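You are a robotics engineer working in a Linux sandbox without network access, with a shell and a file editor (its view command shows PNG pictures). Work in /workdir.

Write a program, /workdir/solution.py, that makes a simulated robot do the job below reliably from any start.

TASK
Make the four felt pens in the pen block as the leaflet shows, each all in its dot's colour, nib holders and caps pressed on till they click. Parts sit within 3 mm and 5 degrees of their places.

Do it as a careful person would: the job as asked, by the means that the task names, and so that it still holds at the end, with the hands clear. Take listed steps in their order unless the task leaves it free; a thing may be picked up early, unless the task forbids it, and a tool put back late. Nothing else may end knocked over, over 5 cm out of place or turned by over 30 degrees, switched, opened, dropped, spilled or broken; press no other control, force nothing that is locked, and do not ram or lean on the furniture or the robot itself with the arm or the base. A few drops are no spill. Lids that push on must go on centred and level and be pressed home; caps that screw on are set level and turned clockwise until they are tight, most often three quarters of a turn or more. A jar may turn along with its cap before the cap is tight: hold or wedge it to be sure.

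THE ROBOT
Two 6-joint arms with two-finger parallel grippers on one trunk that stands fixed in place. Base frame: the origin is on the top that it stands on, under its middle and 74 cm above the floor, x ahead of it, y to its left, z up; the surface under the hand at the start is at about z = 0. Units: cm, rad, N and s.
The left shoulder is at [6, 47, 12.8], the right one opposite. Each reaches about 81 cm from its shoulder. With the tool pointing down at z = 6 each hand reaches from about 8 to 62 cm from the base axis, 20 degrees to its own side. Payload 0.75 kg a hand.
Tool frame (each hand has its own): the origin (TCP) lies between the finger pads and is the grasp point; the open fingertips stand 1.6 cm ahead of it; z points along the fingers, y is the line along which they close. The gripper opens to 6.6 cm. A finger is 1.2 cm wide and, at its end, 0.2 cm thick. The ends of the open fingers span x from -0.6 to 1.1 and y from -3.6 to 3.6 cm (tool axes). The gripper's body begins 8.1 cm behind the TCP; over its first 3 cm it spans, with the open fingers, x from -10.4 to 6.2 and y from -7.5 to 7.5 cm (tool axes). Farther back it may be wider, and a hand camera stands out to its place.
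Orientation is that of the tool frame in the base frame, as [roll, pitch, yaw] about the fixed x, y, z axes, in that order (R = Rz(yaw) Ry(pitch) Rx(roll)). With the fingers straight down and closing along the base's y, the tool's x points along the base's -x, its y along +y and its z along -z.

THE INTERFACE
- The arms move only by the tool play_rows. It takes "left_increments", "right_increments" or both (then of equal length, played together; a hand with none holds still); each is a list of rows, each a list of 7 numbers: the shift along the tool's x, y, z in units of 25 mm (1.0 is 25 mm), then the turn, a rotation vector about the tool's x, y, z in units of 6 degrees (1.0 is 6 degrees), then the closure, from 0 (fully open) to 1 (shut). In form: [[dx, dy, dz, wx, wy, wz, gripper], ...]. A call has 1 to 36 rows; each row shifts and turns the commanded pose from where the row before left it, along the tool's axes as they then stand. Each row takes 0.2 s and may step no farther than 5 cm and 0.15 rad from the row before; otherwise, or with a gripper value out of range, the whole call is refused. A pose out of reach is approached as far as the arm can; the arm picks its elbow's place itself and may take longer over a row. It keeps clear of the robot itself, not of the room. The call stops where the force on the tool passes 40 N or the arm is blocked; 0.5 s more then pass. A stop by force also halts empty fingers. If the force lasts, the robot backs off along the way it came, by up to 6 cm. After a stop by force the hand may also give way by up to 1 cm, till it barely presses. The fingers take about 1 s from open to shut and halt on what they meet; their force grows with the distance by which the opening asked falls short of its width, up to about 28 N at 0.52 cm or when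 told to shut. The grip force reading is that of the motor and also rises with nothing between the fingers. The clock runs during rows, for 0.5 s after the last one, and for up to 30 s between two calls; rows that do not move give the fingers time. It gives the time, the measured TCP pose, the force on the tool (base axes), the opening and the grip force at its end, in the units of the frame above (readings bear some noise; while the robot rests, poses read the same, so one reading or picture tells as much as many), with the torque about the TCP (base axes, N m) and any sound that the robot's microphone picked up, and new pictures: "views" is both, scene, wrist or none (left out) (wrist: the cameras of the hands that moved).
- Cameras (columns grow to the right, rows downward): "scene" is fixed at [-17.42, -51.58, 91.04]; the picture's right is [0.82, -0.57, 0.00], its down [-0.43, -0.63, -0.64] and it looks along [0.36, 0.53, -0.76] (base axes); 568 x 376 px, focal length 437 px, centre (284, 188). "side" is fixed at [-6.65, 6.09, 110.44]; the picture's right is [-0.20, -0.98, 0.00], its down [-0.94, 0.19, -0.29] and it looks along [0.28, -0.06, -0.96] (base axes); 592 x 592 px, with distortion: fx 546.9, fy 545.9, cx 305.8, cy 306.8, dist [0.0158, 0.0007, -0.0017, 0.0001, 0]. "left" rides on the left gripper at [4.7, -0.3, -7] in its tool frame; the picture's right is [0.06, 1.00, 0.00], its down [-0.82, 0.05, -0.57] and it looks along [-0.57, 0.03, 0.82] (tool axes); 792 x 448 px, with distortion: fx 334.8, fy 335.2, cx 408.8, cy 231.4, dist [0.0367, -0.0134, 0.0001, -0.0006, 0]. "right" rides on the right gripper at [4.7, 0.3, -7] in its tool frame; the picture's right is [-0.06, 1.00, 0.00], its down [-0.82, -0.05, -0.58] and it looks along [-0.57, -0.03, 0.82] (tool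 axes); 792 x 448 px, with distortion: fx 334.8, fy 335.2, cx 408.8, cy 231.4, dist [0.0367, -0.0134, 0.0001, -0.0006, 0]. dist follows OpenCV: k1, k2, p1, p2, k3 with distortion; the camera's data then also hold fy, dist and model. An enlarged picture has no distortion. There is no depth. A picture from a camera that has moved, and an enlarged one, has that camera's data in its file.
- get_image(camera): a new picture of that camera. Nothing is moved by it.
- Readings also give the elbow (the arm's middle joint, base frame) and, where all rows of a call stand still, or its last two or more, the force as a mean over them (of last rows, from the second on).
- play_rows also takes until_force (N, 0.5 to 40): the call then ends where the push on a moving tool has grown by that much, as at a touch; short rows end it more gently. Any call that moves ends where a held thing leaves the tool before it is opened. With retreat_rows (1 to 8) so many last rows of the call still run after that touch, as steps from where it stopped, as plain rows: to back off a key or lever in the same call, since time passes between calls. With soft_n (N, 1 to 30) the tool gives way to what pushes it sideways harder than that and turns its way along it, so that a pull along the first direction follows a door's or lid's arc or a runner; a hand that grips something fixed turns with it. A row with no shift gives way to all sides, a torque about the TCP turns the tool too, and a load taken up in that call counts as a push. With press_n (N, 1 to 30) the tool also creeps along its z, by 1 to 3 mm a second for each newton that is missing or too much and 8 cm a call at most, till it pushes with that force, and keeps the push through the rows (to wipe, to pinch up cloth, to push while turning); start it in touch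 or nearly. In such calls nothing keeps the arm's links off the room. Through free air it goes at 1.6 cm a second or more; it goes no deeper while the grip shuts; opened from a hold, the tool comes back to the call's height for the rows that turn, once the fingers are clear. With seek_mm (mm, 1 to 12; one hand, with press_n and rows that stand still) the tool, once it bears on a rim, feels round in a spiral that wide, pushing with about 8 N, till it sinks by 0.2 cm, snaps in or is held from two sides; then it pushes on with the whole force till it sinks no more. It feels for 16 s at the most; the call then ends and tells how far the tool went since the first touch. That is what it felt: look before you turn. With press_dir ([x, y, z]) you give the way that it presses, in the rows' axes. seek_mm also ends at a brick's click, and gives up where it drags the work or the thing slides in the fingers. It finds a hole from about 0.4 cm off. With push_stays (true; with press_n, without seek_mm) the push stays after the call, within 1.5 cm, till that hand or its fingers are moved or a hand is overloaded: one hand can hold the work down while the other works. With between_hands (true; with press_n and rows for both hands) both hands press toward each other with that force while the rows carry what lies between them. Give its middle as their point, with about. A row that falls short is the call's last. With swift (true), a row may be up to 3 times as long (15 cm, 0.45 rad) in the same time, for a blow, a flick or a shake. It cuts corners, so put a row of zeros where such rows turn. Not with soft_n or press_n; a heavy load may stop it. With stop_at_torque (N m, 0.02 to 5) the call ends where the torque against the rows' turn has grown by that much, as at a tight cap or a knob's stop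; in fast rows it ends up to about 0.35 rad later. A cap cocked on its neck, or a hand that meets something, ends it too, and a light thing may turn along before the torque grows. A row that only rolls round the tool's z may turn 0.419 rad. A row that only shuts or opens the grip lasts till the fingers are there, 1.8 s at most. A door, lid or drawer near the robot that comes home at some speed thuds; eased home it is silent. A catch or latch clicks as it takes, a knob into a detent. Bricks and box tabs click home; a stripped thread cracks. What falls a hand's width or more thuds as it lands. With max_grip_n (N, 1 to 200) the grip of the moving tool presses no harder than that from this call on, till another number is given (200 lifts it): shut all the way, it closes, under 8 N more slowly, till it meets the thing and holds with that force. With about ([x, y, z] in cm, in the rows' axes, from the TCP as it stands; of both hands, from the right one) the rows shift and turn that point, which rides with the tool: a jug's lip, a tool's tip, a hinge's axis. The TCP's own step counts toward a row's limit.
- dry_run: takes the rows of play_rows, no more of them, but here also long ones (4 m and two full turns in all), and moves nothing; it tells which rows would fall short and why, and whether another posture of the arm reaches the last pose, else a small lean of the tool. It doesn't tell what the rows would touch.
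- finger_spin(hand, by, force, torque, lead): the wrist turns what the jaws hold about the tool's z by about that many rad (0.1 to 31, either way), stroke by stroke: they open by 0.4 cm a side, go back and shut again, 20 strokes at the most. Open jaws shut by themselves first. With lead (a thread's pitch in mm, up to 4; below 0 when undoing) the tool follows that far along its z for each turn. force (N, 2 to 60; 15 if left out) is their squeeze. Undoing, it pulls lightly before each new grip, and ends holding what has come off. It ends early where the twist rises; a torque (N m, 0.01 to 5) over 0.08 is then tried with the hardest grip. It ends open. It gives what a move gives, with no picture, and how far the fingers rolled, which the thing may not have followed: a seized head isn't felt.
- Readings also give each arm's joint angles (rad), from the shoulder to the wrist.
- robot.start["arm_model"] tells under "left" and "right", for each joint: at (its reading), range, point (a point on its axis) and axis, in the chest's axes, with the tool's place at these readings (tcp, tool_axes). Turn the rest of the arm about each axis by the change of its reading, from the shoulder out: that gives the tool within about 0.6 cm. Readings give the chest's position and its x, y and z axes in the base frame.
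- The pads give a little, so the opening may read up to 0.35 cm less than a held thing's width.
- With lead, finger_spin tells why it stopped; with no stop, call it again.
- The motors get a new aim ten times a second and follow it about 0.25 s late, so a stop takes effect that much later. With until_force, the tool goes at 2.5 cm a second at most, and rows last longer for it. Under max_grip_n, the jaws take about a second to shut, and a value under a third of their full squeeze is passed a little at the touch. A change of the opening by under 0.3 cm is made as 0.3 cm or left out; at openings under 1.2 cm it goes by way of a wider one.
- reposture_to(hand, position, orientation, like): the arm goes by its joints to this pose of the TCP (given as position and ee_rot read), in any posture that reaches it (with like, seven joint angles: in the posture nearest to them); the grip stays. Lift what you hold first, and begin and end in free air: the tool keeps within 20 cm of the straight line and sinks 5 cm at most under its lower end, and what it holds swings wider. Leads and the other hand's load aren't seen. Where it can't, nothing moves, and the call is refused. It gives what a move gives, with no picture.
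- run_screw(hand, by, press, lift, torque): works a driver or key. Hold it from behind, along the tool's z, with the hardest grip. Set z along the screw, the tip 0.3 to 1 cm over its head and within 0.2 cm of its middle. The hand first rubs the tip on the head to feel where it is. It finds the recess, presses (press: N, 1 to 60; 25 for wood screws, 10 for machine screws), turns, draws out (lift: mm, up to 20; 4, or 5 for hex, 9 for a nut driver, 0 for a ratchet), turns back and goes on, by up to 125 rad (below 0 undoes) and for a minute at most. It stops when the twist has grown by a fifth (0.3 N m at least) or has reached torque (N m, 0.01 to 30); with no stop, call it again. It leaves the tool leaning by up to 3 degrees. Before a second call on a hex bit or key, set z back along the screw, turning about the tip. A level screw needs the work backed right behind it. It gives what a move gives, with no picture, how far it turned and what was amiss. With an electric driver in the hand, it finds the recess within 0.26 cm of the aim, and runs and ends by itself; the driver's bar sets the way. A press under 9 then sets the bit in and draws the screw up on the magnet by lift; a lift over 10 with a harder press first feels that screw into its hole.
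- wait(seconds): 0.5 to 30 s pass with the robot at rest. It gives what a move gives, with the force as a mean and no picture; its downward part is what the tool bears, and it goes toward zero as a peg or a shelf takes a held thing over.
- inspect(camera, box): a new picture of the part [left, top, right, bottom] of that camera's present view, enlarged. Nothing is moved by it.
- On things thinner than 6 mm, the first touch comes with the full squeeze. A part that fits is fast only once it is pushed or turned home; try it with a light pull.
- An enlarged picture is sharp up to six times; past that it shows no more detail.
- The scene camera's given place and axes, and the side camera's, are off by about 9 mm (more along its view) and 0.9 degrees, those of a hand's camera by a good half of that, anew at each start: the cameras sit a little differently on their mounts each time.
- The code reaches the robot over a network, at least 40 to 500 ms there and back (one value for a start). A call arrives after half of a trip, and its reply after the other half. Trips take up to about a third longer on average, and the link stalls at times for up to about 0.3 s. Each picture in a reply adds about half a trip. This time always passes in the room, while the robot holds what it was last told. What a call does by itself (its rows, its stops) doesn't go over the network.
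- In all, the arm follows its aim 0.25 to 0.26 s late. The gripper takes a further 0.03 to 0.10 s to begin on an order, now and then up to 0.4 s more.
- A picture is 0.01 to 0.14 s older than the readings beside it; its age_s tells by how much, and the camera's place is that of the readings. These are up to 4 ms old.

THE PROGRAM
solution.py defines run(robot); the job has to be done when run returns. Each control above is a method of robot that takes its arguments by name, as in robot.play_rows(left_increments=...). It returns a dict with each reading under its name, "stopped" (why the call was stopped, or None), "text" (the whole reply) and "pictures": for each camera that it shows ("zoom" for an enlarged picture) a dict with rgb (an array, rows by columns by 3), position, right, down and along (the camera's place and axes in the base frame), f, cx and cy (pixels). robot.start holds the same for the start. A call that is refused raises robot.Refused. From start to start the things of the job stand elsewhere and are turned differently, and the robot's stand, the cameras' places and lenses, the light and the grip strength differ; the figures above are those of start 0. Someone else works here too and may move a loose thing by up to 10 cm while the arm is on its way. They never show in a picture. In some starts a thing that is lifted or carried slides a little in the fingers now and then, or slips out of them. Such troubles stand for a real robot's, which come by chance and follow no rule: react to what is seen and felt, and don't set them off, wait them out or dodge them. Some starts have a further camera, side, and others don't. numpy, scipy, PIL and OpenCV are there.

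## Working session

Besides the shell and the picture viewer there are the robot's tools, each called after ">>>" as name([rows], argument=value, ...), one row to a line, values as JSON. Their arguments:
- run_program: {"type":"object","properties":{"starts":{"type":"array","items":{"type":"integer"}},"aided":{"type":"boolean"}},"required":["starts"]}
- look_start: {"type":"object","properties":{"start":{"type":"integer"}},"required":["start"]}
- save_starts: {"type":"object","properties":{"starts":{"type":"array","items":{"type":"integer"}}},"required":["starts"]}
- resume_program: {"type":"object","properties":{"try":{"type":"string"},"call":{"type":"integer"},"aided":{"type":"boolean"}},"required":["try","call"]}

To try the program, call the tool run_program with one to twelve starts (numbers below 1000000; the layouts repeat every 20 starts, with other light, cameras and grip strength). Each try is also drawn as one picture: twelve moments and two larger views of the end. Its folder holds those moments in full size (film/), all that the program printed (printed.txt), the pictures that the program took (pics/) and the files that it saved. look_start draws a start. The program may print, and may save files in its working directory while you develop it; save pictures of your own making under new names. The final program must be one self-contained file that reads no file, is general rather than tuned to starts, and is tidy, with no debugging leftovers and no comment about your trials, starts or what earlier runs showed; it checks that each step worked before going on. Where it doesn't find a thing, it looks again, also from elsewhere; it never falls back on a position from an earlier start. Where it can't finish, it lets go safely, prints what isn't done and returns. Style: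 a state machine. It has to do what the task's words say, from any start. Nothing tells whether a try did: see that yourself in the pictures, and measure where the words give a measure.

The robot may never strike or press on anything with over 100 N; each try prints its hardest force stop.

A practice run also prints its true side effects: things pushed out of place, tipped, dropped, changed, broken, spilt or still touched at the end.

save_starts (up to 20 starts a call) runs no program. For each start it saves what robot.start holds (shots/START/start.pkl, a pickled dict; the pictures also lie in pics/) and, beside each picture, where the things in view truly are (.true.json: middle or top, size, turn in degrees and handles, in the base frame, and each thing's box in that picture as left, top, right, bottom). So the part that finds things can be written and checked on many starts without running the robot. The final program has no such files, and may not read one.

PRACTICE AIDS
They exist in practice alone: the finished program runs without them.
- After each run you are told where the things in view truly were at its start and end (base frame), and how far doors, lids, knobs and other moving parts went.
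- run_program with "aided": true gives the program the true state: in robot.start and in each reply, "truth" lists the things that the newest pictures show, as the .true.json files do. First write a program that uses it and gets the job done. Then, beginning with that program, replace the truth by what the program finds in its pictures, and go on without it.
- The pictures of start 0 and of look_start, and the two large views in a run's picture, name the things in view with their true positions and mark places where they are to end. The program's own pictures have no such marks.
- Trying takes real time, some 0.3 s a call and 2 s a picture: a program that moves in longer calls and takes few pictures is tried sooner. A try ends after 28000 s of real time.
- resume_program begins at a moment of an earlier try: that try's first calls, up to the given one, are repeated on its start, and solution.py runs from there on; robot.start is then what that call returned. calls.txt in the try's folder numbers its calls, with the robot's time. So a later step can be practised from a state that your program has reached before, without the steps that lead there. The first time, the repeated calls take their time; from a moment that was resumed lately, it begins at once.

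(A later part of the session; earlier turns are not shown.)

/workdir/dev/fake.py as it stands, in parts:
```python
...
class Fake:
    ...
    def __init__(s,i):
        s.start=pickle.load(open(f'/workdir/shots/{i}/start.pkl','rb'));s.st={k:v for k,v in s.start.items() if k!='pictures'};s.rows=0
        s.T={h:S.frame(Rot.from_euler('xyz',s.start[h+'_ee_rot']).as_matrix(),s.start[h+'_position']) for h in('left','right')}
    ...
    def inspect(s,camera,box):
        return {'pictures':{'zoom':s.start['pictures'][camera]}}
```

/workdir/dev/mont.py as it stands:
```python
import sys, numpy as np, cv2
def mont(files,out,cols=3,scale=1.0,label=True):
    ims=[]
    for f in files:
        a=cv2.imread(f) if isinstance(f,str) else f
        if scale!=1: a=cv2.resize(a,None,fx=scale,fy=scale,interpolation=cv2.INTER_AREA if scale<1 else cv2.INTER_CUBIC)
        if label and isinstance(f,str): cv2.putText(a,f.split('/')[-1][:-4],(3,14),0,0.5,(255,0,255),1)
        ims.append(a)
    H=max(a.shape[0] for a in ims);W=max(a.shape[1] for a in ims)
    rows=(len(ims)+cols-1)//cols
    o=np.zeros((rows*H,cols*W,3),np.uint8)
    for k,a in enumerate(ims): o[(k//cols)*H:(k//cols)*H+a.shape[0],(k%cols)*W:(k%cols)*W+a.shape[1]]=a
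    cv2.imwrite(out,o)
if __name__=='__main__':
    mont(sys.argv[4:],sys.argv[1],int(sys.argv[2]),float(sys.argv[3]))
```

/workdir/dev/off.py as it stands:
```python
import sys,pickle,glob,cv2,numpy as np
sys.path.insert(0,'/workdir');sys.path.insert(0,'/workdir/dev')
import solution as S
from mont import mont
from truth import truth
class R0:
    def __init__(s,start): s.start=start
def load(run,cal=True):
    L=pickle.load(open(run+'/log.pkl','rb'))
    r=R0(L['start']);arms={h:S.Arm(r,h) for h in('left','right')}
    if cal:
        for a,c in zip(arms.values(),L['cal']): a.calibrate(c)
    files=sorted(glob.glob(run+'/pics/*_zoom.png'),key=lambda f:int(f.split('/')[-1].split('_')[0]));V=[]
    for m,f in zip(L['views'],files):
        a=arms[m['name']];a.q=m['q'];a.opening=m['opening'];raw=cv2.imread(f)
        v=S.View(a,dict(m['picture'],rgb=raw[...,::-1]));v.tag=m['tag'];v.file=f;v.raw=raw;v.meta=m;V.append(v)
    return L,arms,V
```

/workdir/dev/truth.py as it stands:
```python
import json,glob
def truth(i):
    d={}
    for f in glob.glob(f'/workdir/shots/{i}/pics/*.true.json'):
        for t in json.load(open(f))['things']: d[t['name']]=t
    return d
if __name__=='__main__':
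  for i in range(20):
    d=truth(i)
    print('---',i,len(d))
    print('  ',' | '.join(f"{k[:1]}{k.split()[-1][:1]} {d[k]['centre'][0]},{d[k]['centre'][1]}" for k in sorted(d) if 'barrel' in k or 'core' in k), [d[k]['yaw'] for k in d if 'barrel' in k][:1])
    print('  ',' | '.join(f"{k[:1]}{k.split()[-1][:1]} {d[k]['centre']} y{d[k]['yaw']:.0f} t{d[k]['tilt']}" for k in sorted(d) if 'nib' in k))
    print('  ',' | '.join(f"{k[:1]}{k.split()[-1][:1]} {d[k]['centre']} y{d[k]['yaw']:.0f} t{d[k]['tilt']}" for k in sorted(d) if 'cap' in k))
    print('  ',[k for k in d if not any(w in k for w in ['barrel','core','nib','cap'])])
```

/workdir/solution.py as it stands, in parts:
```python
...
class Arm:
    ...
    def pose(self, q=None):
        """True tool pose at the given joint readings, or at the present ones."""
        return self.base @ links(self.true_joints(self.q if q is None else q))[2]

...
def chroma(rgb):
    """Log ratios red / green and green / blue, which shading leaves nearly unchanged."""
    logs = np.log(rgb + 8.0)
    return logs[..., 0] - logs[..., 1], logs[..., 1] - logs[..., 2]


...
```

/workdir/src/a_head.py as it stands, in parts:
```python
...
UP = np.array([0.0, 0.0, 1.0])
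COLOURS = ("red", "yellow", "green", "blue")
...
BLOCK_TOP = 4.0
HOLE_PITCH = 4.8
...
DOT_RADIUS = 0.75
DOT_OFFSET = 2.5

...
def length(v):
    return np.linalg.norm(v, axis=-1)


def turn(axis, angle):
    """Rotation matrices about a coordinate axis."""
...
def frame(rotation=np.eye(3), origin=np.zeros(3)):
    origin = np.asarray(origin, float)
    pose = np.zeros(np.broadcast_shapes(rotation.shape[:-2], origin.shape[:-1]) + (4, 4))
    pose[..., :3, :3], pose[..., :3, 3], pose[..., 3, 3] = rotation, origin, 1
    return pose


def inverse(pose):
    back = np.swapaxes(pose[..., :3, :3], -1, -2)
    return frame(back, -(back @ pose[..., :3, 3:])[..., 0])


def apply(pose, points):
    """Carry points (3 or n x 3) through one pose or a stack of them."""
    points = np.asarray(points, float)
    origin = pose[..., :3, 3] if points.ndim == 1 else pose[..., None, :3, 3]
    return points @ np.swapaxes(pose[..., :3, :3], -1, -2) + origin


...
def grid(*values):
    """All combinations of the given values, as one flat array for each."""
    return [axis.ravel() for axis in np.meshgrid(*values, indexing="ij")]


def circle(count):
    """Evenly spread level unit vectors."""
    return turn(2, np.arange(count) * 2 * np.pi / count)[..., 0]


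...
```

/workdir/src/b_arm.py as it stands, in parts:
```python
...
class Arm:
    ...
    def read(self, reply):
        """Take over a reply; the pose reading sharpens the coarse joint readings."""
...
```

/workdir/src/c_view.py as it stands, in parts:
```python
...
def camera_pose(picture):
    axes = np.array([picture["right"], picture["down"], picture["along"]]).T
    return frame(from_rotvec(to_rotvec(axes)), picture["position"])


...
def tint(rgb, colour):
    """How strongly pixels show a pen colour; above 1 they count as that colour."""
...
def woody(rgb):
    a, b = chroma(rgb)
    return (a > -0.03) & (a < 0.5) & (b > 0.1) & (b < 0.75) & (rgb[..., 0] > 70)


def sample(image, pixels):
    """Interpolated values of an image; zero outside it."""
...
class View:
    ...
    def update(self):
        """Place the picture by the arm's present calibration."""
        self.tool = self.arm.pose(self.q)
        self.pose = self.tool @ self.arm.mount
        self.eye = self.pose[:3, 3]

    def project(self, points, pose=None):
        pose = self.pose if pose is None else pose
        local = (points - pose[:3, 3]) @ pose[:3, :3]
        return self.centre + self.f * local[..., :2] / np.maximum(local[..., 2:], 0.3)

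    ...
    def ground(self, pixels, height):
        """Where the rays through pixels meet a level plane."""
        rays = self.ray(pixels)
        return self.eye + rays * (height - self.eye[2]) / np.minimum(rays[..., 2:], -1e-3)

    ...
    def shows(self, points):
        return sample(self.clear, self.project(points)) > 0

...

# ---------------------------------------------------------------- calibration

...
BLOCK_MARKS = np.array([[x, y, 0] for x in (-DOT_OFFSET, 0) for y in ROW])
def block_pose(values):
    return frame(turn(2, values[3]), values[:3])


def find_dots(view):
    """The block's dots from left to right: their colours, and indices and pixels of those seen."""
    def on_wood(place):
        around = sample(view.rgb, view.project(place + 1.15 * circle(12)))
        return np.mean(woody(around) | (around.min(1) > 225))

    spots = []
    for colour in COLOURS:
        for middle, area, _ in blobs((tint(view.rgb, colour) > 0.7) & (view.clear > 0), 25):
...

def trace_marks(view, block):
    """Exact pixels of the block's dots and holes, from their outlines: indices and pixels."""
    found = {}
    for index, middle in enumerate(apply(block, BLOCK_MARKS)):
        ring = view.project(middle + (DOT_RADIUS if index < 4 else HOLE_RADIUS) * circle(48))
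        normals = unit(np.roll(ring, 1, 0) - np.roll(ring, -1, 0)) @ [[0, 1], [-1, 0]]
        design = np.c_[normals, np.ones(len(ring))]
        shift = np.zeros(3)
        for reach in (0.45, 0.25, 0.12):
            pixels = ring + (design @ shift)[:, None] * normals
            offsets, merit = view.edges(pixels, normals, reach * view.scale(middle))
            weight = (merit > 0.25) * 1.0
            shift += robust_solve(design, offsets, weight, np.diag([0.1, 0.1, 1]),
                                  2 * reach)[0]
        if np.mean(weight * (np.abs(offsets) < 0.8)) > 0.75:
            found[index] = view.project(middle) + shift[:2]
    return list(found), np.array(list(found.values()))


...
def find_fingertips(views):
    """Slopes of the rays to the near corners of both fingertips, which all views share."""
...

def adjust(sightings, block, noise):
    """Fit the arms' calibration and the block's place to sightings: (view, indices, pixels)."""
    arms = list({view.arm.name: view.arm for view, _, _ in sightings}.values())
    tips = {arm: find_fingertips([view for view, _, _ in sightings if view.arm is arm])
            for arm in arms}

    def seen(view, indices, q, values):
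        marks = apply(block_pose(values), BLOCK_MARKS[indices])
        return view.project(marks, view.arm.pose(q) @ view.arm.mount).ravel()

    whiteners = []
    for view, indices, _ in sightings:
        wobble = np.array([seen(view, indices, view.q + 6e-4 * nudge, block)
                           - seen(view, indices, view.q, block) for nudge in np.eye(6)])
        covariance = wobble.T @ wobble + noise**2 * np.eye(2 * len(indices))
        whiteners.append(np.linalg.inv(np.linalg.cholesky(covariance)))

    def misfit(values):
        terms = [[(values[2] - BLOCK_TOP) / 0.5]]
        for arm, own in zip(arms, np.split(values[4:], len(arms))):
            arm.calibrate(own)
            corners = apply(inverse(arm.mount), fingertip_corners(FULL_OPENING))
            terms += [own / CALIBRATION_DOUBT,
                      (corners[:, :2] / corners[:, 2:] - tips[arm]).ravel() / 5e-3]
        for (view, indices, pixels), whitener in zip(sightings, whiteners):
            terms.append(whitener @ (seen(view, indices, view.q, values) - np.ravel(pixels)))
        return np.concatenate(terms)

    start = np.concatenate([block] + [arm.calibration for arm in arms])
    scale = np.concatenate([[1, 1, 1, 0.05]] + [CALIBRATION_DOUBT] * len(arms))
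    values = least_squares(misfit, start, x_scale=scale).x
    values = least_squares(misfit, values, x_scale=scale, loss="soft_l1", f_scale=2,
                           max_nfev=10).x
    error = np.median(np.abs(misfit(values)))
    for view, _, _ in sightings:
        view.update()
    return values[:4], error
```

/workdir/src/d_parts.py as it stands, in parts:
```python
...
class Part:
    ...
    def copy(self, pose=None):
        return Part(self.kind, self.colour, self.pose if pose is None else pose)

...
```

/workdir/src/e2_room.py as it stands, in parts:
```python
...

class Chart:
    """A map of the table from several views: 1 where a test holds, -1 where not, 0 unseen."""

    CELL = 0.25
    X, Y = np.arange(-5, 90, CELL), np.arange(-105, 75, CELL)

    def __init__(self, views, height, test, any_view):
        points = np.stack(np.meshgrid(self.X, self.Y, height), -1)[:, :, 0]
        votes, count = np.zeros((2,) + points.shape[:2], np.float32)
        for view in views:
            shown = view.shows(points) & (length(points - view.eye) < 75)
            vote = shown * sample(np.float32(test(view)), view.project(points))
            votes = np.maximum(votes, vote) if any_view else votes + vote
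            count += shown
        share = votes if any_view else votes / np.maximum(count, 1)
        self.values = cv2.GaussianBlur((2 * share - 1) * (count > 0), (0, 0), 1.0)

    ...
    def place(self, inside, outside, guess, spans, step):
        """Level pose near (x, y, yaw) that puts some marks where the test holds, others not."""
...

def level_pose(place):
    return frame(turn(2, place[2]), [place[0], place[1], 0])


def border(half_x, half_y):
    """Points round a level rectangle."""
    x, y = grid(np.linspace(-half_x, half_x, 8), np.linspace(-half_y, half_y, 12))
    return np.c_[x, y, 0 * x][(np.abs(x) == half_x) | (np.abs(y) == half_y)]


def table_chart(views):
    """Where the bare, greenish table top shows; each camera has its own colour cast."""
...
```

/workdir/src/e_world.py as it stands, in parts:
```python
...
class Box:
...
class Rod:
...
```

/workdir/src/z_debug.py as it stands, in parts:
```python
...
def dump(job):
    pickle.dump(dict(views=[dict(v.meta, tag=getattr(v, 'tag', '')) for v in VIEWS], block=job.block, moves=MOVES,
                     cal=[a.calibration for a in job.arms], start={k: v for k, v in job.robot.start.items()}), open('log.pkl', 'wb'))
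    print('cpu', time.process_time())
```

View /workdir/viz/m.png

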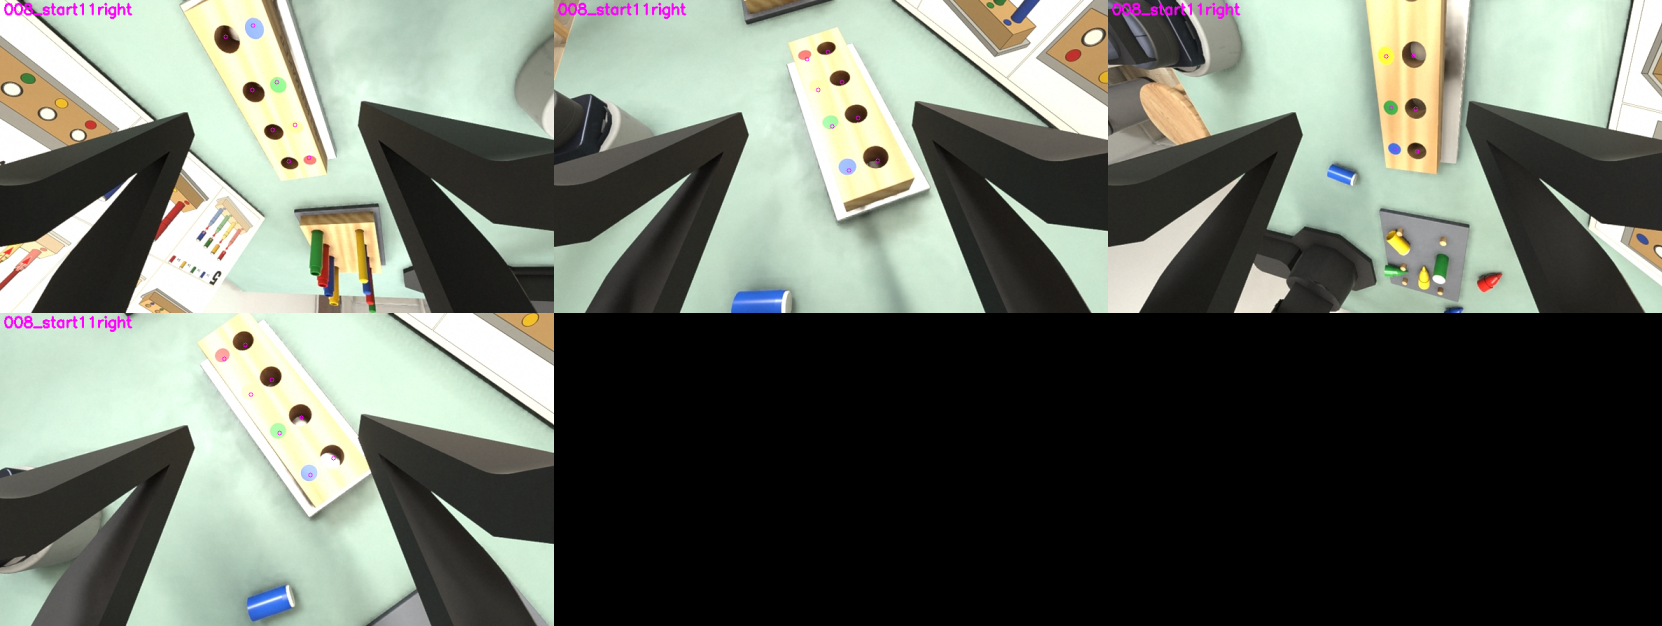

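```bash
cd /workdir; python3 - <<'E'
s=open('src/c_view.py').read()
a=s.index('def find_dots');b=s.index('def trace_marks')
s=s[:a]+'''def find_block(view, guess, spans):
    """The block's place as one view shows it: wood, with four holes and four dots in it."""
    def bright_wood(view):
        wood = woody(view.rgb)
        return wood & (view.rgb[..., 0] > 0.6 * np.percentile(view.rgb[..., 0] * wood, 97))

    x, y = grid([-DOT_OFFSET, 0, 1.5], [-9.2, -HOLE_PITCH, 0, HOLE_PITCH, 9.2])
    others = np.vstack([BLOCK_MARKS, [[-1, -12, 0], [-1, 12, 0]]])
    chart = Chart([view], BLOCK_TOP, bright_wood, True)
    (x, y, yaw), score = chart.place(np.c_[x, y, 0 * x], others, guess, spans, 0.5)
    return np.array([x, y, BLOCK_TOP, yaw]) if score > 0.6 else None


def read_dots(views, block):
    """The colours of the dots, from left to right."""
    dots = apply(block_pose(block), BLOCK_MARKS[:4])
    match = {colour: sum(view.shows(dots) * tint(sample(view.rgb, view.project(dots)), colour)
                         for view in views) for colour in COLOURS}
    return max(itertools.permutations(COLOURS),
               key=lambda order: sum(match[colour][i] for i, colour in enumerate(order)))


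'''+s[b:]
s=s.replace('for reach in (0.45, 0.25, 0.12):','for reach in (0.7, 0.45, 0.25, 0.12):')
s=s.replace('return (a > -0.03) & (a < 0.5) & (b > 0.1) & (b < 0.75) & (rgb[..., 0] > 70)','return (a > -0.03) & (a < 0.5) & (b > 0.06) & (b < 0.75) & (rgb[..., 0] > 60)')
# move the chart next to the views
r=open('src/e2_room.py').read()
a=r.index('class Chart');b=r.index('def level_pose')
chart=r[a:b];r=r[:a]+r[b:]
k=s.index('# ---------------------------------------------------------------- calibration')
s=s[:k]+chart+s[k:]
open('src/c_view.py','w').write(s);open('src/e2_room.py','w').write(r)
E
dev/mk.sh a_head.py b_arm.py c_view.py d_parts.py e_world.py e2_room.py
cat > dev/t6.py <<'E'
from off import *
import time
np.set_printoptions(precision=2,suppress=True,linewidth=200)
pl=S.Chart.place
def pl2(s,*a):
    r=pl(s,*a);print('%.2f'%r[1],end=' ');return r
S.Chart.place=pl2
for run in ['009_start0','009_start6','009_start13','009_start31','008_start19','008_start11']:
    L,arms,V=load('/workdir/runs/'+run,False)
    t=time.time();b=S.find_block(V[0],(30,-5,0),(12,22,.25));print(b,L['block'],time.time()-t)
    if b is None: b=L['block']
    C=[v for v in V if v.tag=='cal']
    s=[]
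    for v in C:
        p=S.find_block(v,b[[0,1,3]],(6,6,.25))
        if p is not None:
            i,px=S.trace_marks(v,S.block_pose(p));print('(%d)'%len(i),end=' ')
            if len(i)>3: s.append((v,i,px))
    b,e=S.adjust(s,b,.5)
    fine=[(v,*S.trace_marks(v,S.block_pose(b))) for v in C];fine=[f for f in fine if len(f[1])>3]
    b,e2=S.adjust(fine,b,.15)
    print('\n',run,len(s),[len(f[1]) for f in fine],b,round(e,2),round(e2,2),S.read_dots(C,b),time.time()-t)
    L['cal']=[a.calibration for a in arms.values()];L['block']=b
    pickle.dump(L,open('/workdir/runs/'+run+'/log.pkl','wb'))
E
cd dev; python3 t6.py
```

```text
965 ../solution.py
0.84 [26.   3.5  4.   0. ] [27.2   4.79  4.07 -0.  ] 0.13260841369628906
0.94 (5) 0.82 (4) 0.83 (7) 0.84 (7) 0.75 (4) 0.85 (6) 0.68 (3) 0.87 (8) 0.85 (7) 0.39 0.37 0.88 (7) 0.82 (7) 0.63 (5) 0.88 (7) 0.97 (8) 
 009_start0 13 [8, 8, 7, 7, 8, 8, 8, 8, 7, 8, 6, 7, 8] [27.19  4.78  4.1  -0.  ] 0.25 0.4 ('red', 'yellow', 'green', 'blue') 2.0835049152374268
0.98 [27.12 -0.75  4.   -0.05] [27.87 -0.63  4.06  0.  ] 0.12740468978881836
0.98 (8) 0.99 (8) 0.99 (8) 0.95 (8) 0.95 (8) 0.87 (6) 0.97 (8) 0.83 (7) 0.42 0.84 (7) 0.51 0.48 0.89 (4) 0.94 (6) 0.43 0.89 (8) 
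 009_start6 12 [8, 8, 8, 8, 8, 6, 8, 7, 7, 8, 7, 8] [27.71 -0.63  4.2  -0.  ] 0.25 0.44 ('red', 'yellow', 'green', 'blue') 2.0622334480285645
0.92 [28.62  0.5   4.   -0.04] [27.88 -0.57  4.02  0.  ] 0.11694908142089844
0.85 (8) 0.46 0.74 (6) 0.55 0.81 (7) 0.81 (7) 0.73 (5) 0.74 (5) 0.87 (8) 0.89 (7) 0.89 (8) 0.97 (8) 0.94 (8) 0.85 (8) 0.78 (8) 0.99 (8) 
 009_start13 14 [8, 8, 8, 8, 8, 8, 8, 7, 8, 8, 8, 8, 8, 8] [27.89 -0.59  4.01  0.  ] 0.23 0.4 ('red', 'yellow', 'green', 'blue') 2.125026226043701
0.97 [28.5 -5.5  4.   0. ] [27.42 -5.55  4.03 -0.01] 0.09860920906066895
0.97 (8) 0.93 (8) 0.77 (6) 0.95 (8) 0.81 (8) 0.84 (8) 0.85 (8) 0.88 (7) 0.79 (8) 0.87 (8) 0.74 (6) 0.83 (5) 0.89 (8) 0.93 (8) 0.76 (8) 0.96 (8) 
 009_start31 16 [8, 8, 7, 8, 8, 8, 8, 8, 8, 8, 7, 8, 8, 8, 8, 8] [27.42 -5.55  4.03 -0.01] 0.27 0.46 ('red', 'yellow', 'green', 'blue') 2.1861977577209473
0.93 [ 32.12 -13.5    4.     0.02] [ 32.12 -15.91   4.01  -0.01] 0.09810996055603027
0.85 (8) 0.86 (8) 0.83 (8) 0.79 (8) 0.91 (8) 0.88 (8) 0.76 (6) 0.87 (8) 0.84 (7) 0.47 0.70 (2) 0.58 0.68 (5) 0.81 (3) 0.50 0.94 (4) 
 008_start19 11 [8, 8, 8, 8, 8, 8, 6, 8, 7, 7, 8] [ 31.42 -15.67   4.62  -0.04] 0.31 0.39 ('red', 'yellow', 'green', 'blue') 2.1163487434387207
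0.99 [27.75 -6.25  4.   -0.03] [27.58 -5.45  4.08 -0.01] 0.1060018539428711
0.89 (7) 0.85 (7) 0.80 (4) 0.88 (8) 0.95 (8) 0.78 (6) 0.93 (8) 0.83 (8) 0.66 (6) 0.83 (7) 0.82 (6) 0.72 (7) 0.72 (6) 0.75 (7) 0.73 (6) 0.80 (7) 
 008_start11 16 [8, 7, 8, 8, 8, 6, 8, 8, 8, 8, 7, 8, 6, 7, 7, 7] [27.46 -5.55  4.01 -0.01] 0.33 0.43 ('red', 'yellow', 'green', 'blue') 2.6384363174438477
```

```bash
cd /workdir; cat >> src/c_view.py <<'E'


def calibrate_on_block(views, block):
    """Trace the block in as many views as possible and adjust. Gives its place and the count."""
    sightings = []
    for view in views:
        place = find_block(view, block[[0, 1, 3]], (5, 5, 0.2))
        if place is not None:
            sightings.append((view, *trace_marks(view, block_pose(place))))
    sightings = [sighting for sighting in sightings if len(sighting[1]) > 4]
    return adjust(sightings, block) if sightings else block, len(sightings)
E
python3 - <<'E'
s=open('/workdir/src/c_view.py').read()
s=s.replace('def adjust(sightings, block, noise):','def adjust(sightings, block):').replace('noise**2 * np.eye(2 * len(indices))','0.2**2 * np.eye(2 * len(indices))')
s=s.replace('''    error = np.median(np.abs(misfit(values)))
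    for view, _, _ in sightings:
        view.update()
    return values[:4], error''','''    misfit(values)
    return values[:4]''')
s=s.replace('''    for view in views:
        place = find_block(view, block''','''    for view in views:
        view.update()
        place = find_block(view, block''')
s=s.replace('''    arms = list({view.arm.name: view.arm for view, _, _ in sightings}.values())
    tips = {arm: find_fingertips([view for view, _, _ in sightings if view.arm is arm])
            for arm in arms}
''','''    arms = list({view.arm.name: view.arm for view, _, _ in sightings}.values())
''').replace('- tips[arm]).ravel()','- arm.fingertips).ravel()')
open('/workdir/src/c_view.py','w').write(s)
E
dev/mk.sh a_head.py b_arm.py c_view.py d_parts.py e_world.py e2_room.py
cat > dev/t6.py <<'E'
from off import *
import time
np.set_printoptions(precision=2,suppress=True,linewidth=200)
for run in ['009_start0','009_start6','009_start13','009_start31','008_start19','008_start11']:
    L,arms,V=load('/workdir/runs/'+run,False)
    t=time.time();b=S.find_block(V[0],(30,-5,0),(12,22,.25))
    C=[v for v in V if v.tag=='cal']
    for a in arms.values(): a.fingertips=S.find_fingertips([v for v in C if v.arm is a])
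    for k in range(4):
        b,n=S.calibrate_on_block(C,b);print(n,b,end=' ')
    for v in V:v.update()
    r=[(v.ground(p,b[2])-S.apply(S.block_pose(b),S.BLOCK_MARKS[i])).mean(0)[:2]*10 for v in C for i,p in [S.trace_marks(v,S.block_pose(b))]]
    print('\n',run,len(C),S.read_dots(C,b),time.time()-t,S.length(np.array(r)))
    L['cal']=[a.calibration for a in arms.values()];L['block']=b
    pickle.dump(L,open('/workdir/runs/'+run+'/log.pkl','wb'))
E
cd dev; python3 t6.py
```

```text
973 ../solution.py
11 [27.01  4.84  4.13 -0.  ] 16 [27.16  4.79  4.07 -0.  ] 16 [27.16  4.79  4.07 -0.  ] 16 [27.16  4.79  4.07 -0.  ] 
 009_start0 16 ('red', 'yellow', 'green', 'blue') 4.750873804092407 [0.29 0.29 0.14 0.44 0.65 0.45 0.63 0.08 0.11 0.1  0.23 0.27 0.13 0.04 0.38 0.15]
11 [27.99 -0.45  4.28  0.01] 16 [27.86 -0.62  4.03  0.01] 16 [27.86 -0.62  4.02  0.01] 16 [27.87 -0.61  4.04  0.01] 
 009_start6 16 ('red', 'yellow', 'green', 'blue') 4.8168017864227295 [0.08 0.2  0.18 0.25 0.11 0.18 0.59 0.34 0.24 1.38 1.1  0.38 0.32 0.46 0.94 0.39]
14 [27.82 -0.6   4.03  0.01] 16 [27.83 -0.57  4.03  0.  ] 16 [27.83 -0.57  4.03  0.  ] 16 [27.83 -0.57  4.03  0.  ] 
 009_start13 16 ('red', 'yellow', 'green', 'blue') 4.539081573486328 [0.22 0.53 0.33 0.27 0.14 0.2  0.18 0.26 0.18 0.16 0.32 0.2  0.1  0.32 0.45 0.2 ]
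16 [27.35 -5.55  4.03 -0.01] 16 [27.36 -5.55  4.05 -0.01] 16 [27.36 -5.55  4.05 -0.01] 16 [27.36 -5.55  4.05 -0.01] 
 009_start31 16 ('red', 'yellow', 'green', 'blue') 4.607328176498413 [0.5  0.18 0.98 0.81 0.35 0.08 0.49 0.26 0.41 0.98 0.36 0.09 0.08 0.35 0.16 0.25]
11 [ 31.75 -15.79   4.18  -0.03] 16 [ 32.1  -16.01   3.9   -0.01] 16 [ 32.1  -16.01   3.89  -0.01] 16 [ 32.1  -16.01   3.9   -0.01] 
 008_start19 16 ('red', 'yellow', 'green', 'blue') 5.098813056945801 [0.72 1.45 1.11 0.47 1.28 0.7  0.71 0.39 1.33 0.56 0.37 0.4  0.45 0.59 0.38 0.4 ]
16 [27.44 -5.58  3.97 -0.01] 16 [27.41 -5.55  4.03 -0.01] 16 [27.41 -5.55  4.01 -0.01] 16 [27.41 -5.55  4.01 -0.01] 
 008_start11 16 ('red', 'yellow', 'green', 'blue') 5.335536956787109 [0.15 0.28 0.38 0.43 0.4  0.63 0.05 0.29 0.08 0.22 0.35 0.54 0.1  0.31 0.51 0.2 ]
```

```bash
cd /workdir; cat >> src/e2_room.py <<'E'


class Room:
    """What stands on and round the table besides the parts."""

    LATTICE = np.stack(grid([-3.5, 3.5], [-7.5, -2.5, 2.5, 7.5], [0.0]), 1)

    def __init__(self, arms):
        self.fixed = [Box(frame(), [-50, -150, -9], [150, 150, 0]),
                      Rod([0, 0, 0], UP, 90, 4.0), Rod([0, 0, 0], UP, 12, 6.0)]
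        for arm in arms:
            foot = arm.base[:3, 3] * [1, 1, 0]
            self.fixed += [Rod(foot, UP, 2.5, 10.8), Rod(foot, UP, 18, 7.5)]
        self.block = self.mat = self.rack = self.leaflet = self.walls = self.chart = None

    def map(self, views):
        """Find rack, mat, leaflet and walls by the patches of table that they cover."""
        chart = self.chart = table_chart(views)
        x, y = self.block[:2]

        def board(guess):
            place, score = chart.place(border(7.4, 11.4), border(5.8, 9.8), guess, (17, 17, 0.75), 1)
            return place if score > 0.55 else None

        self.rack, self.mat = board((x, y + 31, 0)), board((x, y - 33, 0))
        if self.mat is not None:
            steep = [view for view in views if length(view.eye[:2] - self.mat[:2]) < view.eye[2]]
            pegs = Chart(steep, PEG_TOP, lambda view: woody(view.rgb), False)
            around = (self.LATTICE[:, None] + 1.1 * circle(6)).reshape(-1, 3)
            place, score = pegs.place(self.LATTICE, around, self.mat, (0.8, 0.8, 0.1), 0.2)
            self.mat = place if score > 0.15 else self.mat
        inner, outer = border(4, 20.2) + [4.8, 0, 0], border(5, 21.8) + [4.2, 0, 0]
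        place, score = chart.place(outer[outer[:, 0] < 8], inner, (x + 19, y - 2, 0),
                                   (12, 16, 0.45), 1)
        self.leaflet = place if score > 0.55 else None
        bare = chart.values > 0.5
        far, side = bare.sum(0) * chart.CELL > 12, bare.sum(1) * chart.CELL > 12
        self.walls = chart.X[far].max(), chart.Y[side].min()

    def obstacles(self):
        """Solids for all of this; generous ones for what has not been found yet."""
        solids = list(self.fixed)
        y = -5.0 if self.block is None else self.block[1]
        if self.block is not None:
            block = level_pose(self.block[[0, 1, 3]])
            solids += [Box(block, [-3.9, -10.3, 0], [2.5, 10.3, BLOCK_TOP]),
                       Box(block, [-4.6, -10.8, 0], [4.0, 10.8, 0.9])]
        if self.rack is None:
            solids.append(Box(frame(), [14, y + 14, 0], [44, y + 55, 11]))
        else:
            solids.append(Box(level_pose(self.rack), [-6.6, -10.6, 0], [6.6, 10.6, RACK_TOP]))
        if self.mat is None:
            solids.append(Box(frame(), [8, y - 60, 0], [44, y + 20, 5]))
        else:
            mat = level_pose(self.mat)
            solids.append(Box(mat, [-6.6, -10.5, 0], [6.6, 10.5, BOARD_TOP]))
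            solids += [Rod(foot, UP, PEG_TOP, 0.6) for foot in apply(mat, self.LATTICE)]
        if self.leaflet is None:
            solids.append(Box(frame(turn(1, LEAFLET_LEAN), [41, 0, 0]), [0, -60, -9], [20, 50, 32]))
        else:
            face = level_pose(self.leaflet) @ frame(turn(1, LEAFLET_LEAN))
            solids.append(Box(face, [-0.3, -21.3, -5], [17, 21.3, 31]))
        far, side = self.walls or (66, y - 66)
        return solids + [Box(frame(), [far - 1, -150, 0], [150, 150, 150]),
                         Box(frame(), [-50, -150, 0], [150, side + 1, 150])]

    def height_at(self, point):
        """Height of the level surface that a thing lying at this point rests on."""
        for place, top in ((self.rack, RACK_TOP), (self.mat, BOARD_TOP)):
            if place is not None:
                if (np.abs(apply(inverse(level_pose(place)), point)[:2]) < (6.6, 10.5)).all():
                    return top
        return 0.0
E
sed -i 's/^DOT_OFFSET = 2.5/DOT_OFFSET = 2.5\nBOARD_TOP = 0.8\nRACK_TOP = 3.2\nPEG_TOP = 2.0\nLEAFLET_LEAN = 0.35/' src/a_head.py
dev/mk.sh a_head.py b_arm.py c_view.py d_parts.py e_world.py e2_room.py
cat > dev/t8.py <<'E'
from off import *
import time
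np.set_printoptions(precision=2,suppress=True,linewidth=200)
pl=S.Chart.place
def pl2(s,*a):
    r=pl(s,*a);print(r[0],'%.2f'%r[1],end=' ');return r
S.Chart.place=pl2
def draw(im,proj,solids):
    for o in solids:
        if isinstance(o,S.Box):
            if o.half.max()>50: continue
            c=np.stack(S.grid(*[[-1,1]]*3),1)
            for i in range(8):
                for j in range(i):
                    if np.abs(c[i]-c[j]).sum()==2:
                        P=S.apply(o.pose,np.linspace(c[i],c[j],60)*o.half);P=P[P[:,2]>=0]
                        for x in proj(P): cv2.circle(im,tuple(np.int32(np.clip(x+.5,-9999,9999))),0,(255,0,255))
        elif o.height<19:
            for x in proj(o.foot+o.height*S.UP+o.radius*S.circle(40)): cv2.circle(im,tuple(np.int32(np.clip(x+.5,-9999,9999))),0,(0,0,255))
if __name__=='__main__':
  ims=[]
  for run in ['009_start0','009_start6','009_start13','009_start31','008_start19']:
    L,arms,V=load('/workdir/runs/'+run)
    R=S.Room(arms.values());R.block=L['block'];t=time.time();R.map(V);print(R.walls,time.time()-t)
    sv=[v for v in V if v.tag=='survey']
    for v in (sv[-2],):
        im=v.raw.copy();draw(im,v.project,R.obstacles());ims.append(im)
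    p=L['start']['pictures']['scene'];C=S.camera_pose(p);im=cv2.resize(np.ascontiguousarray(p['rgb'][...,::-1]),None,fx=448/p['rgb'].shape[0],fy=448/p['rgb'].shape[0]);k=448/p['rgb'].shape[0]
    def proj(P):
        l=S.apply(S.inverse(C),P);return k*(l[:,:2]/l[:,2:]*p['f']+[p['cx'],p['cy']])
    draw(im,proj,R.obstacles());ims.append(im)
  mont(ims,'/workdir/viz/m.png',2,1)
E
cd dev; python3 t8.py
```

```text
1050 ../solution.py
[25.91 37.04  0.16] 0.86 [ 26.66 -27.96   0.  ] 0.91 [ 26.66 -27.76  -0.01] 0.61 [43.91  0.29  0.07] 0.95 (np.float64(67.5), np.float64(-63.25)) 1.112863540649414
[25.62 32.64 -0.06] 0.93 [ 27.37 -31.86   0.08] 0.89 [ 27.47 -31.76   0.07] 0.46 [42.12  4.39 -0.11] 0.88 (np.float64(68.5), np.float64(-68.5)) 0.8549542427062988
[27.58 31.18  0.16] 0.85 [ 29.08 -34.57   0.05] 0.92 [ 28.98 -34.22   0.07] 0.34 [45.33  4.93 -0.08] 0.86 (np.float64(68.0), np.float64(-68.25)) 0.8285121917724609
[26.11 28.2  -0.03] 0.89 [ 26.61 -38.55   0.  ] 0.88 [ 26.66 -38.05  -0.01] 0.73 [43.36 -3.3   0.19] 0.71 (np.float64(67.5), np.float64(-73.5)) 0.8771562576293945
[30.6  16.99  0.14] 0.79 [ 32.1  -46.76   0.08] 0.92 [ 31.8  -46.36   0.09] 0.82 [ 48.1  -14.76  -0.06] 0.88 (np.float64(72.5), np.float64(-83.25)) 0.8347756862640381
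```

View /workdir/viz/m.png

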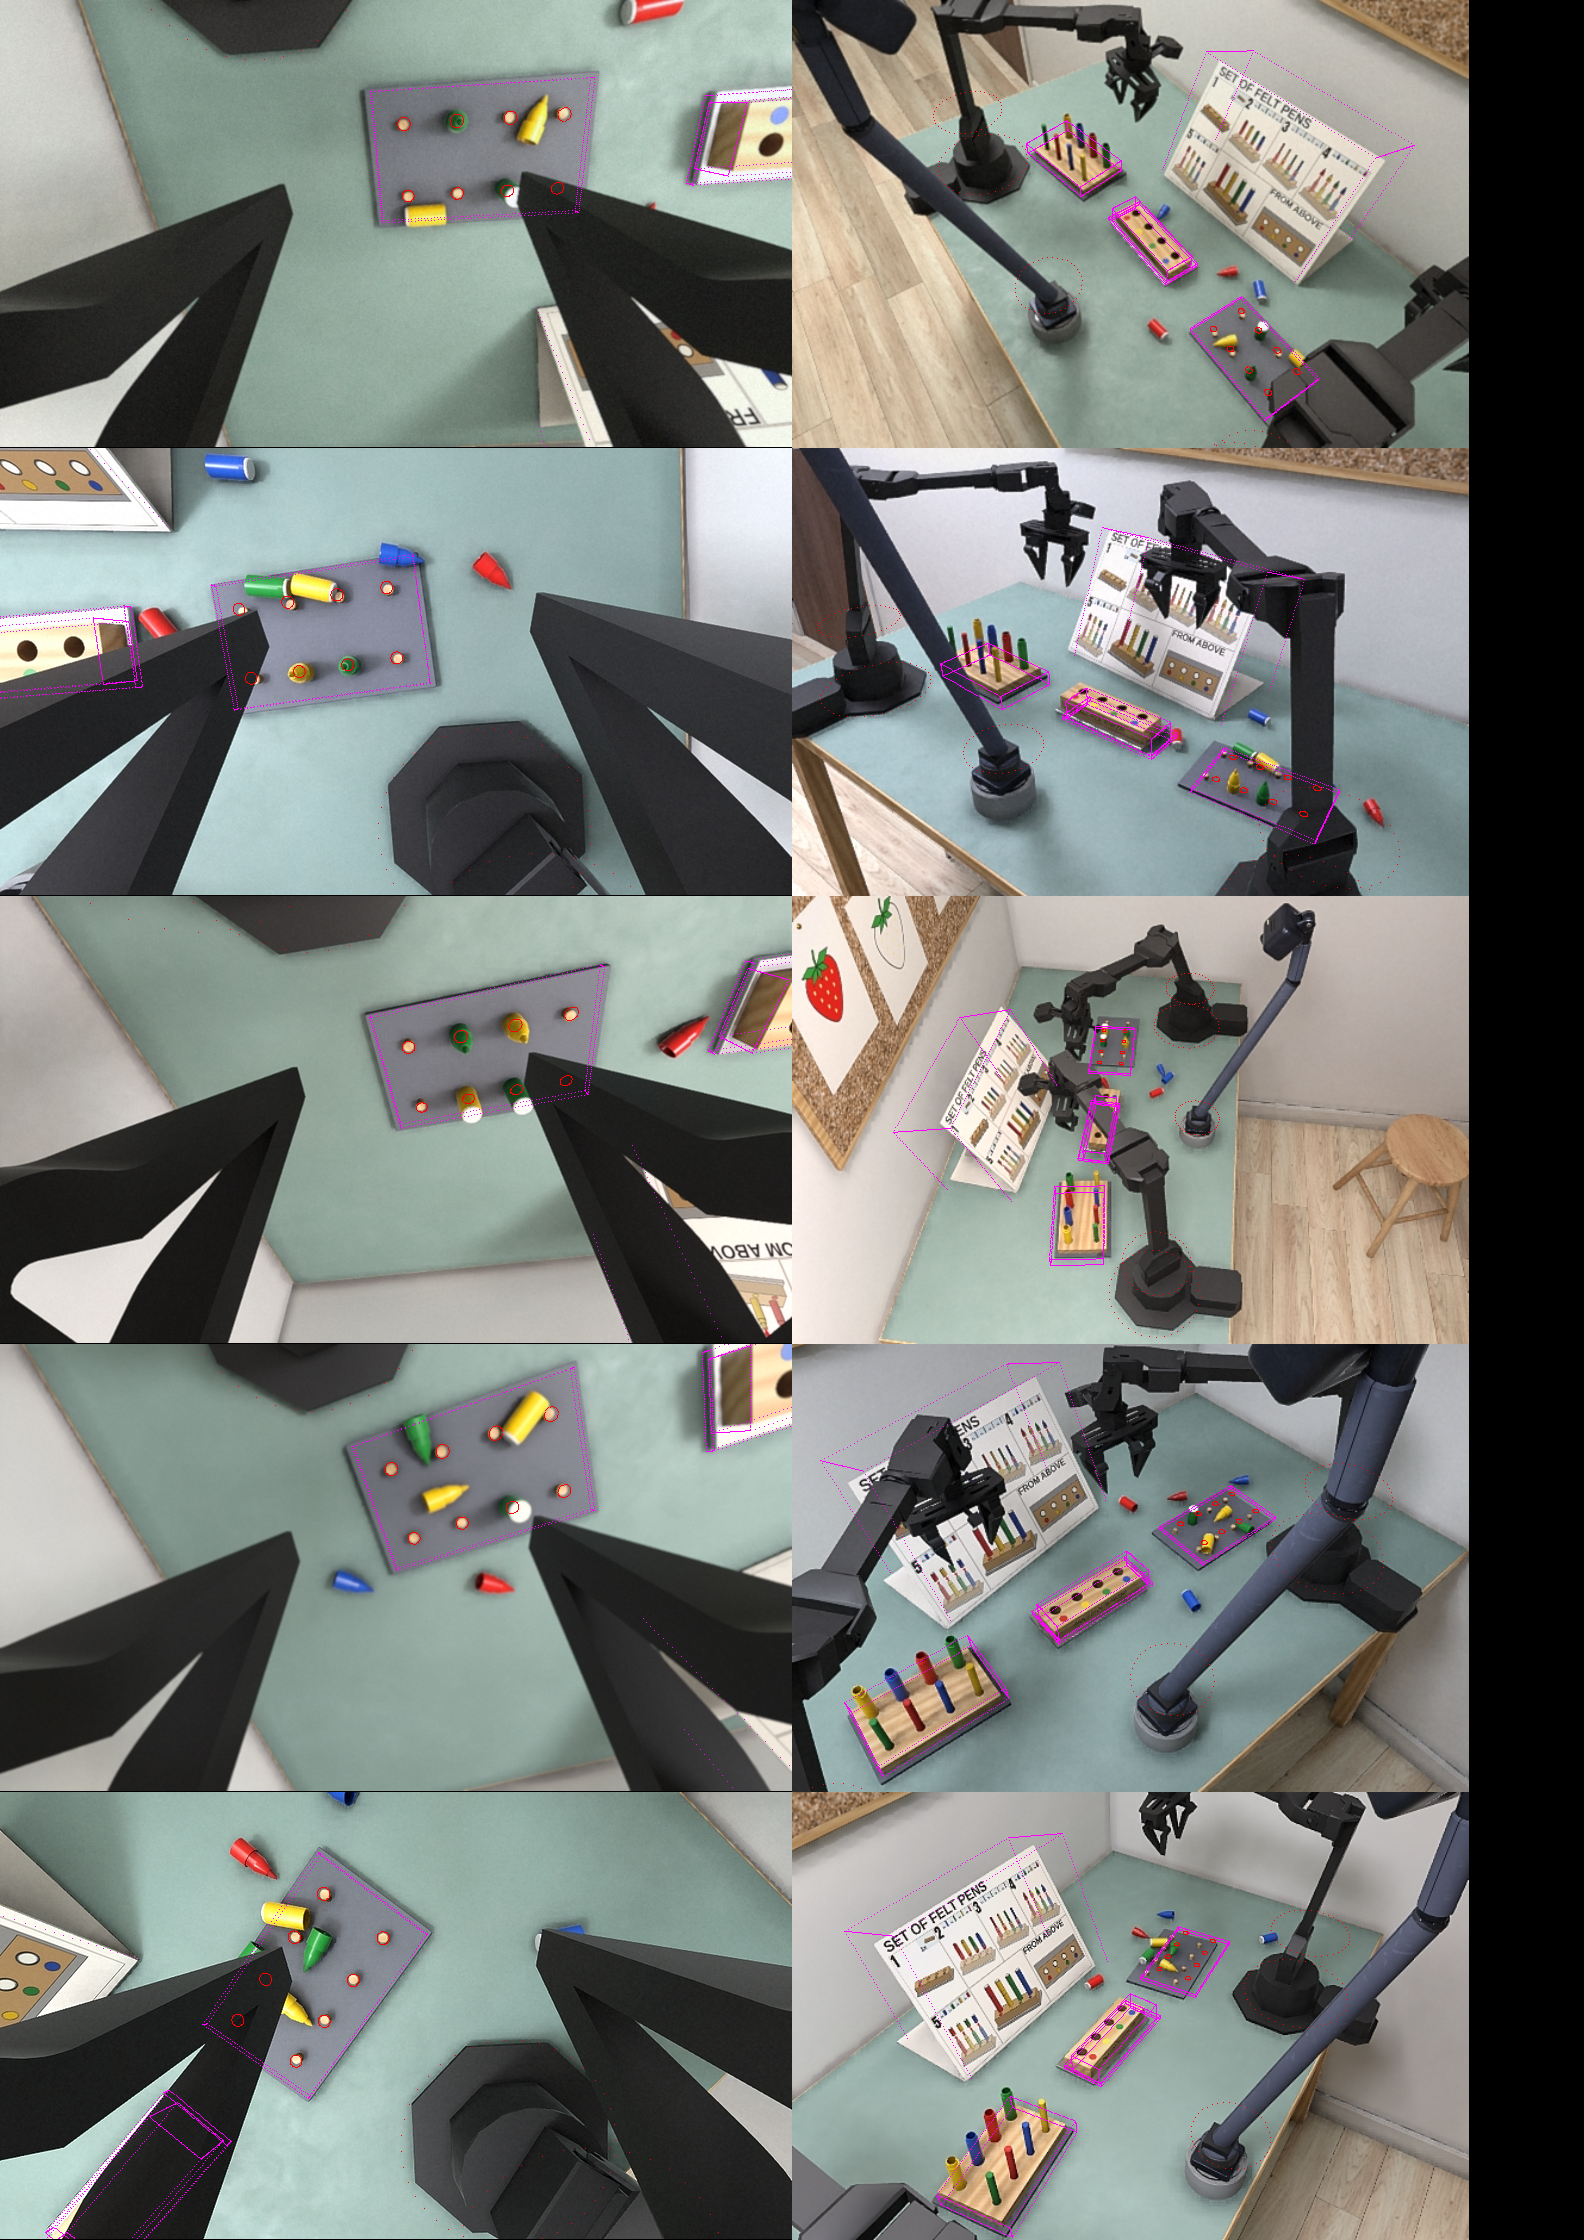

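```bash
cd /workdir; cat > dev/layouts.py <<'E'
from off import *
import json
np.set_printoptions(precision=2,suppress=True,linewidth=200)
class FV(S.View):
    def __init__(s,name,p):
        s.arm=name;s.rgb=cv2.GaussianBlur(p['rgb'].astype(np.float32),(0,0),.5);s.f=p['f'];s.centre=np.array([p['cx'],p['cy']])-.5
        s.pose=S.camera_pose(p);s.eye=s.pose[:3,3]
        s.clear=np.uint8(cv2.erode(np.uint8(s.rgb.max(2)>58),np.ones((3,3))));s.masks={}
src=open('/workdir/solution.py').read()
import inspect
exec(inspect.getsource(S.Chart).replace('< 75','< 275'),S.__dict__)
out={};ims=[]
for i in range(20):
    st=pickle.load(open(f'/workdir/shots/{i}/start.pkl','rb'))
    V=[FV(k,p) for k,p in st['pictures'].items() if k in('scene','side')]
    T=truth(i)
    ry=np.mean([t['centre'][1] for k,t in T.items() if 'barrel' in k or 'core' in k])
    C=S.Chart(V,4.0,lambda v:S.woody(v.rgb),False)
    b,sc=C.place(S.border(2,9)+[-.7,0,0],S.border(5.5,12.5)+[-.7,0,0],(29,ry-31,0),(6,8,0.0),.5)
    C=S.Chart(V,0.0,lambda v:(lambda g:(g>np.median(g)*.0+.075)&(g<.33))(-S.chroma(v.rgb)[0]),True)
    inner, outer = S.border(4, 20.2) + [4.8, 0, 0], S.border(5, 21.8) + [4.2, 0, 0]
    lf,s2=C.place(outer[outer[:, 0] < 6], inner, (b[0]+ 18, b[1] - 1, 0),(6, 10, 0.25), 1)
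    mt,s3=C.place(S.border(7.4, 11.4), S.border(5.8, 9.8), (b[0],b[1]-33,0), (7, 7, 0.5), 1)
    print(i,b,'%.2f'%sc,'leaf',lf,'%.2f'%s2,'mat',mt,'%.2f'%s3,'rack y %.1f'%ry,len(T))
    out[i]=dict(block=b,leaflet=lf,mat=mt)
pickle.dump(out,open('/workdir/dev/layouts.pkl','wb'))
E
cd dev; python3 layouts.py
```

```text
0 [26.    3.95 -0.03] 0.92 leaf [43.   -0.3   0.08] 0.82 mat [ 26.5  -28.05   0.02] 0.89 rack y 36.3 16
1 [25.    0.12 -0.03] 0.71 leaf [42.25 -5.62  0.14] 0.86 mat [ 26.75 -34.88  -0.02] 0.67 rack y 32.2 16
2 [28.12  0.05 -0.01] 0.88 leaf [48.38 -5.7   0.  ] 0.74 mat [ 30.38 -33.2    0.05] 0.58 rack y 31.1 16
3 [26.12  3.81 -0.01] 0.89 leaf [45.62  2.81 -0.02] 0.86 mat [ 25.88 -28.44  -0.02] 0.90 rack y 37.6 16
4 [31.5   5.55  0.03] 0.84 leaf [47.5  -2.2   0.05] 0.69 mat [ 31.   -28.2    0.17] 0.46 rack y 36.0 16
5 [ 32.25 -11.25   0.  ] 0.95 leaf [ 50.25 -17.     0.23] 0.83 mat [ 32.5  -46.    -0.17] 0.81 rack y 20.8 16
6 [26.88  0.67 -0.02] 0.71 leaf [42.62  6.67 -0.11] 0.79 mat [ 26.62 -30.83   0.05] 0.83 rack y 32.0 16
7 [32.38  4.47 -0.02] 0.64 leaf [48.38 10.97 -0.2 ] 0.78 mat [ 32.62 -28.78   0.11] 0.73 rack y 37.6 16
8 [32.38  7.48  0.03] 0.74 leaf [49.38 10.98 -0.05] 0.76 mat [ 32.62 -23.77   0.  ] 0.67 rack y 37.6 16
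9 [32.    7.01  0.  ] 0.68 leaf [50.5  10.01  0.  ] 0.80 mat [ 32.75 -28.99   0.08] 0.84 rack y 35.6 16
10 [26.38 -0.47 -0.02] 0.80 leaf [44.12  6.53 -0.12] 0.76 mat [ 27.38 -32.72  -0.02] 0.62 rack y 32.7 16
11 [26.12 -5.96  0.01] 0.83 leaf [42.12 -2.96  0.16] 0.58 mat [ 27.12 -37.96  -0.05] 0.47 rack y 27.7 16
12 [ 28.5  -10.27   0.01] 0.96 leaf [48.25 -1.02 -0.17] 0.66 mat [ 28.25 -43.27   0.02] 0.91 rack y 22.1 16
13 [26.88 -0.11 -0.02] 0.49 leaf [44.12  2.64 -0.09] 0.57 mat [ 29.12 -32.61   0.05] 0.78 rack y 31.1 16
14 [33.25 -1.66  0.02] 0.45 leaf [45.75  2.09 -0.23] 0.68 mat [ 31.75 -27.66   0.03] 0.90 rack y 32.5 16
15 [32.75  3.38 -0.03] 0.61 leaf [53.    5.88  0.05] 0.60 mat [ 33.   -33.88   0.  ] 0.38 rack y 37.0 16
16 [32.    3.55 -0.03] 0.86 leaf [46.25  2.8  -0.11] 0.93 mat [ 33.25 -26.2   -0.06] 0.85 rack y 38.3 16
17 [ 31.5  -10.73   0.03] 0.86 leaf [48.   -4.23 -0.06] 0.81 mat [ 31.5  -42.73   0.02] 0.84 rack y 22.1 16
18 [31.88 -6.7  -0.02] 0.91 leaf [50.38 -2.45  0.09] 0.93 mat [ 32.88 -38.7    0.05] 0.86 rack y 27.5 16
19 [ 32.   -15.27   0.03] 0.86 leaf [ 49.   -13.52  -0.05] 0.82 mat [ 33.5  -45.52   0.12] 0.77 rack y 17.0 16
```

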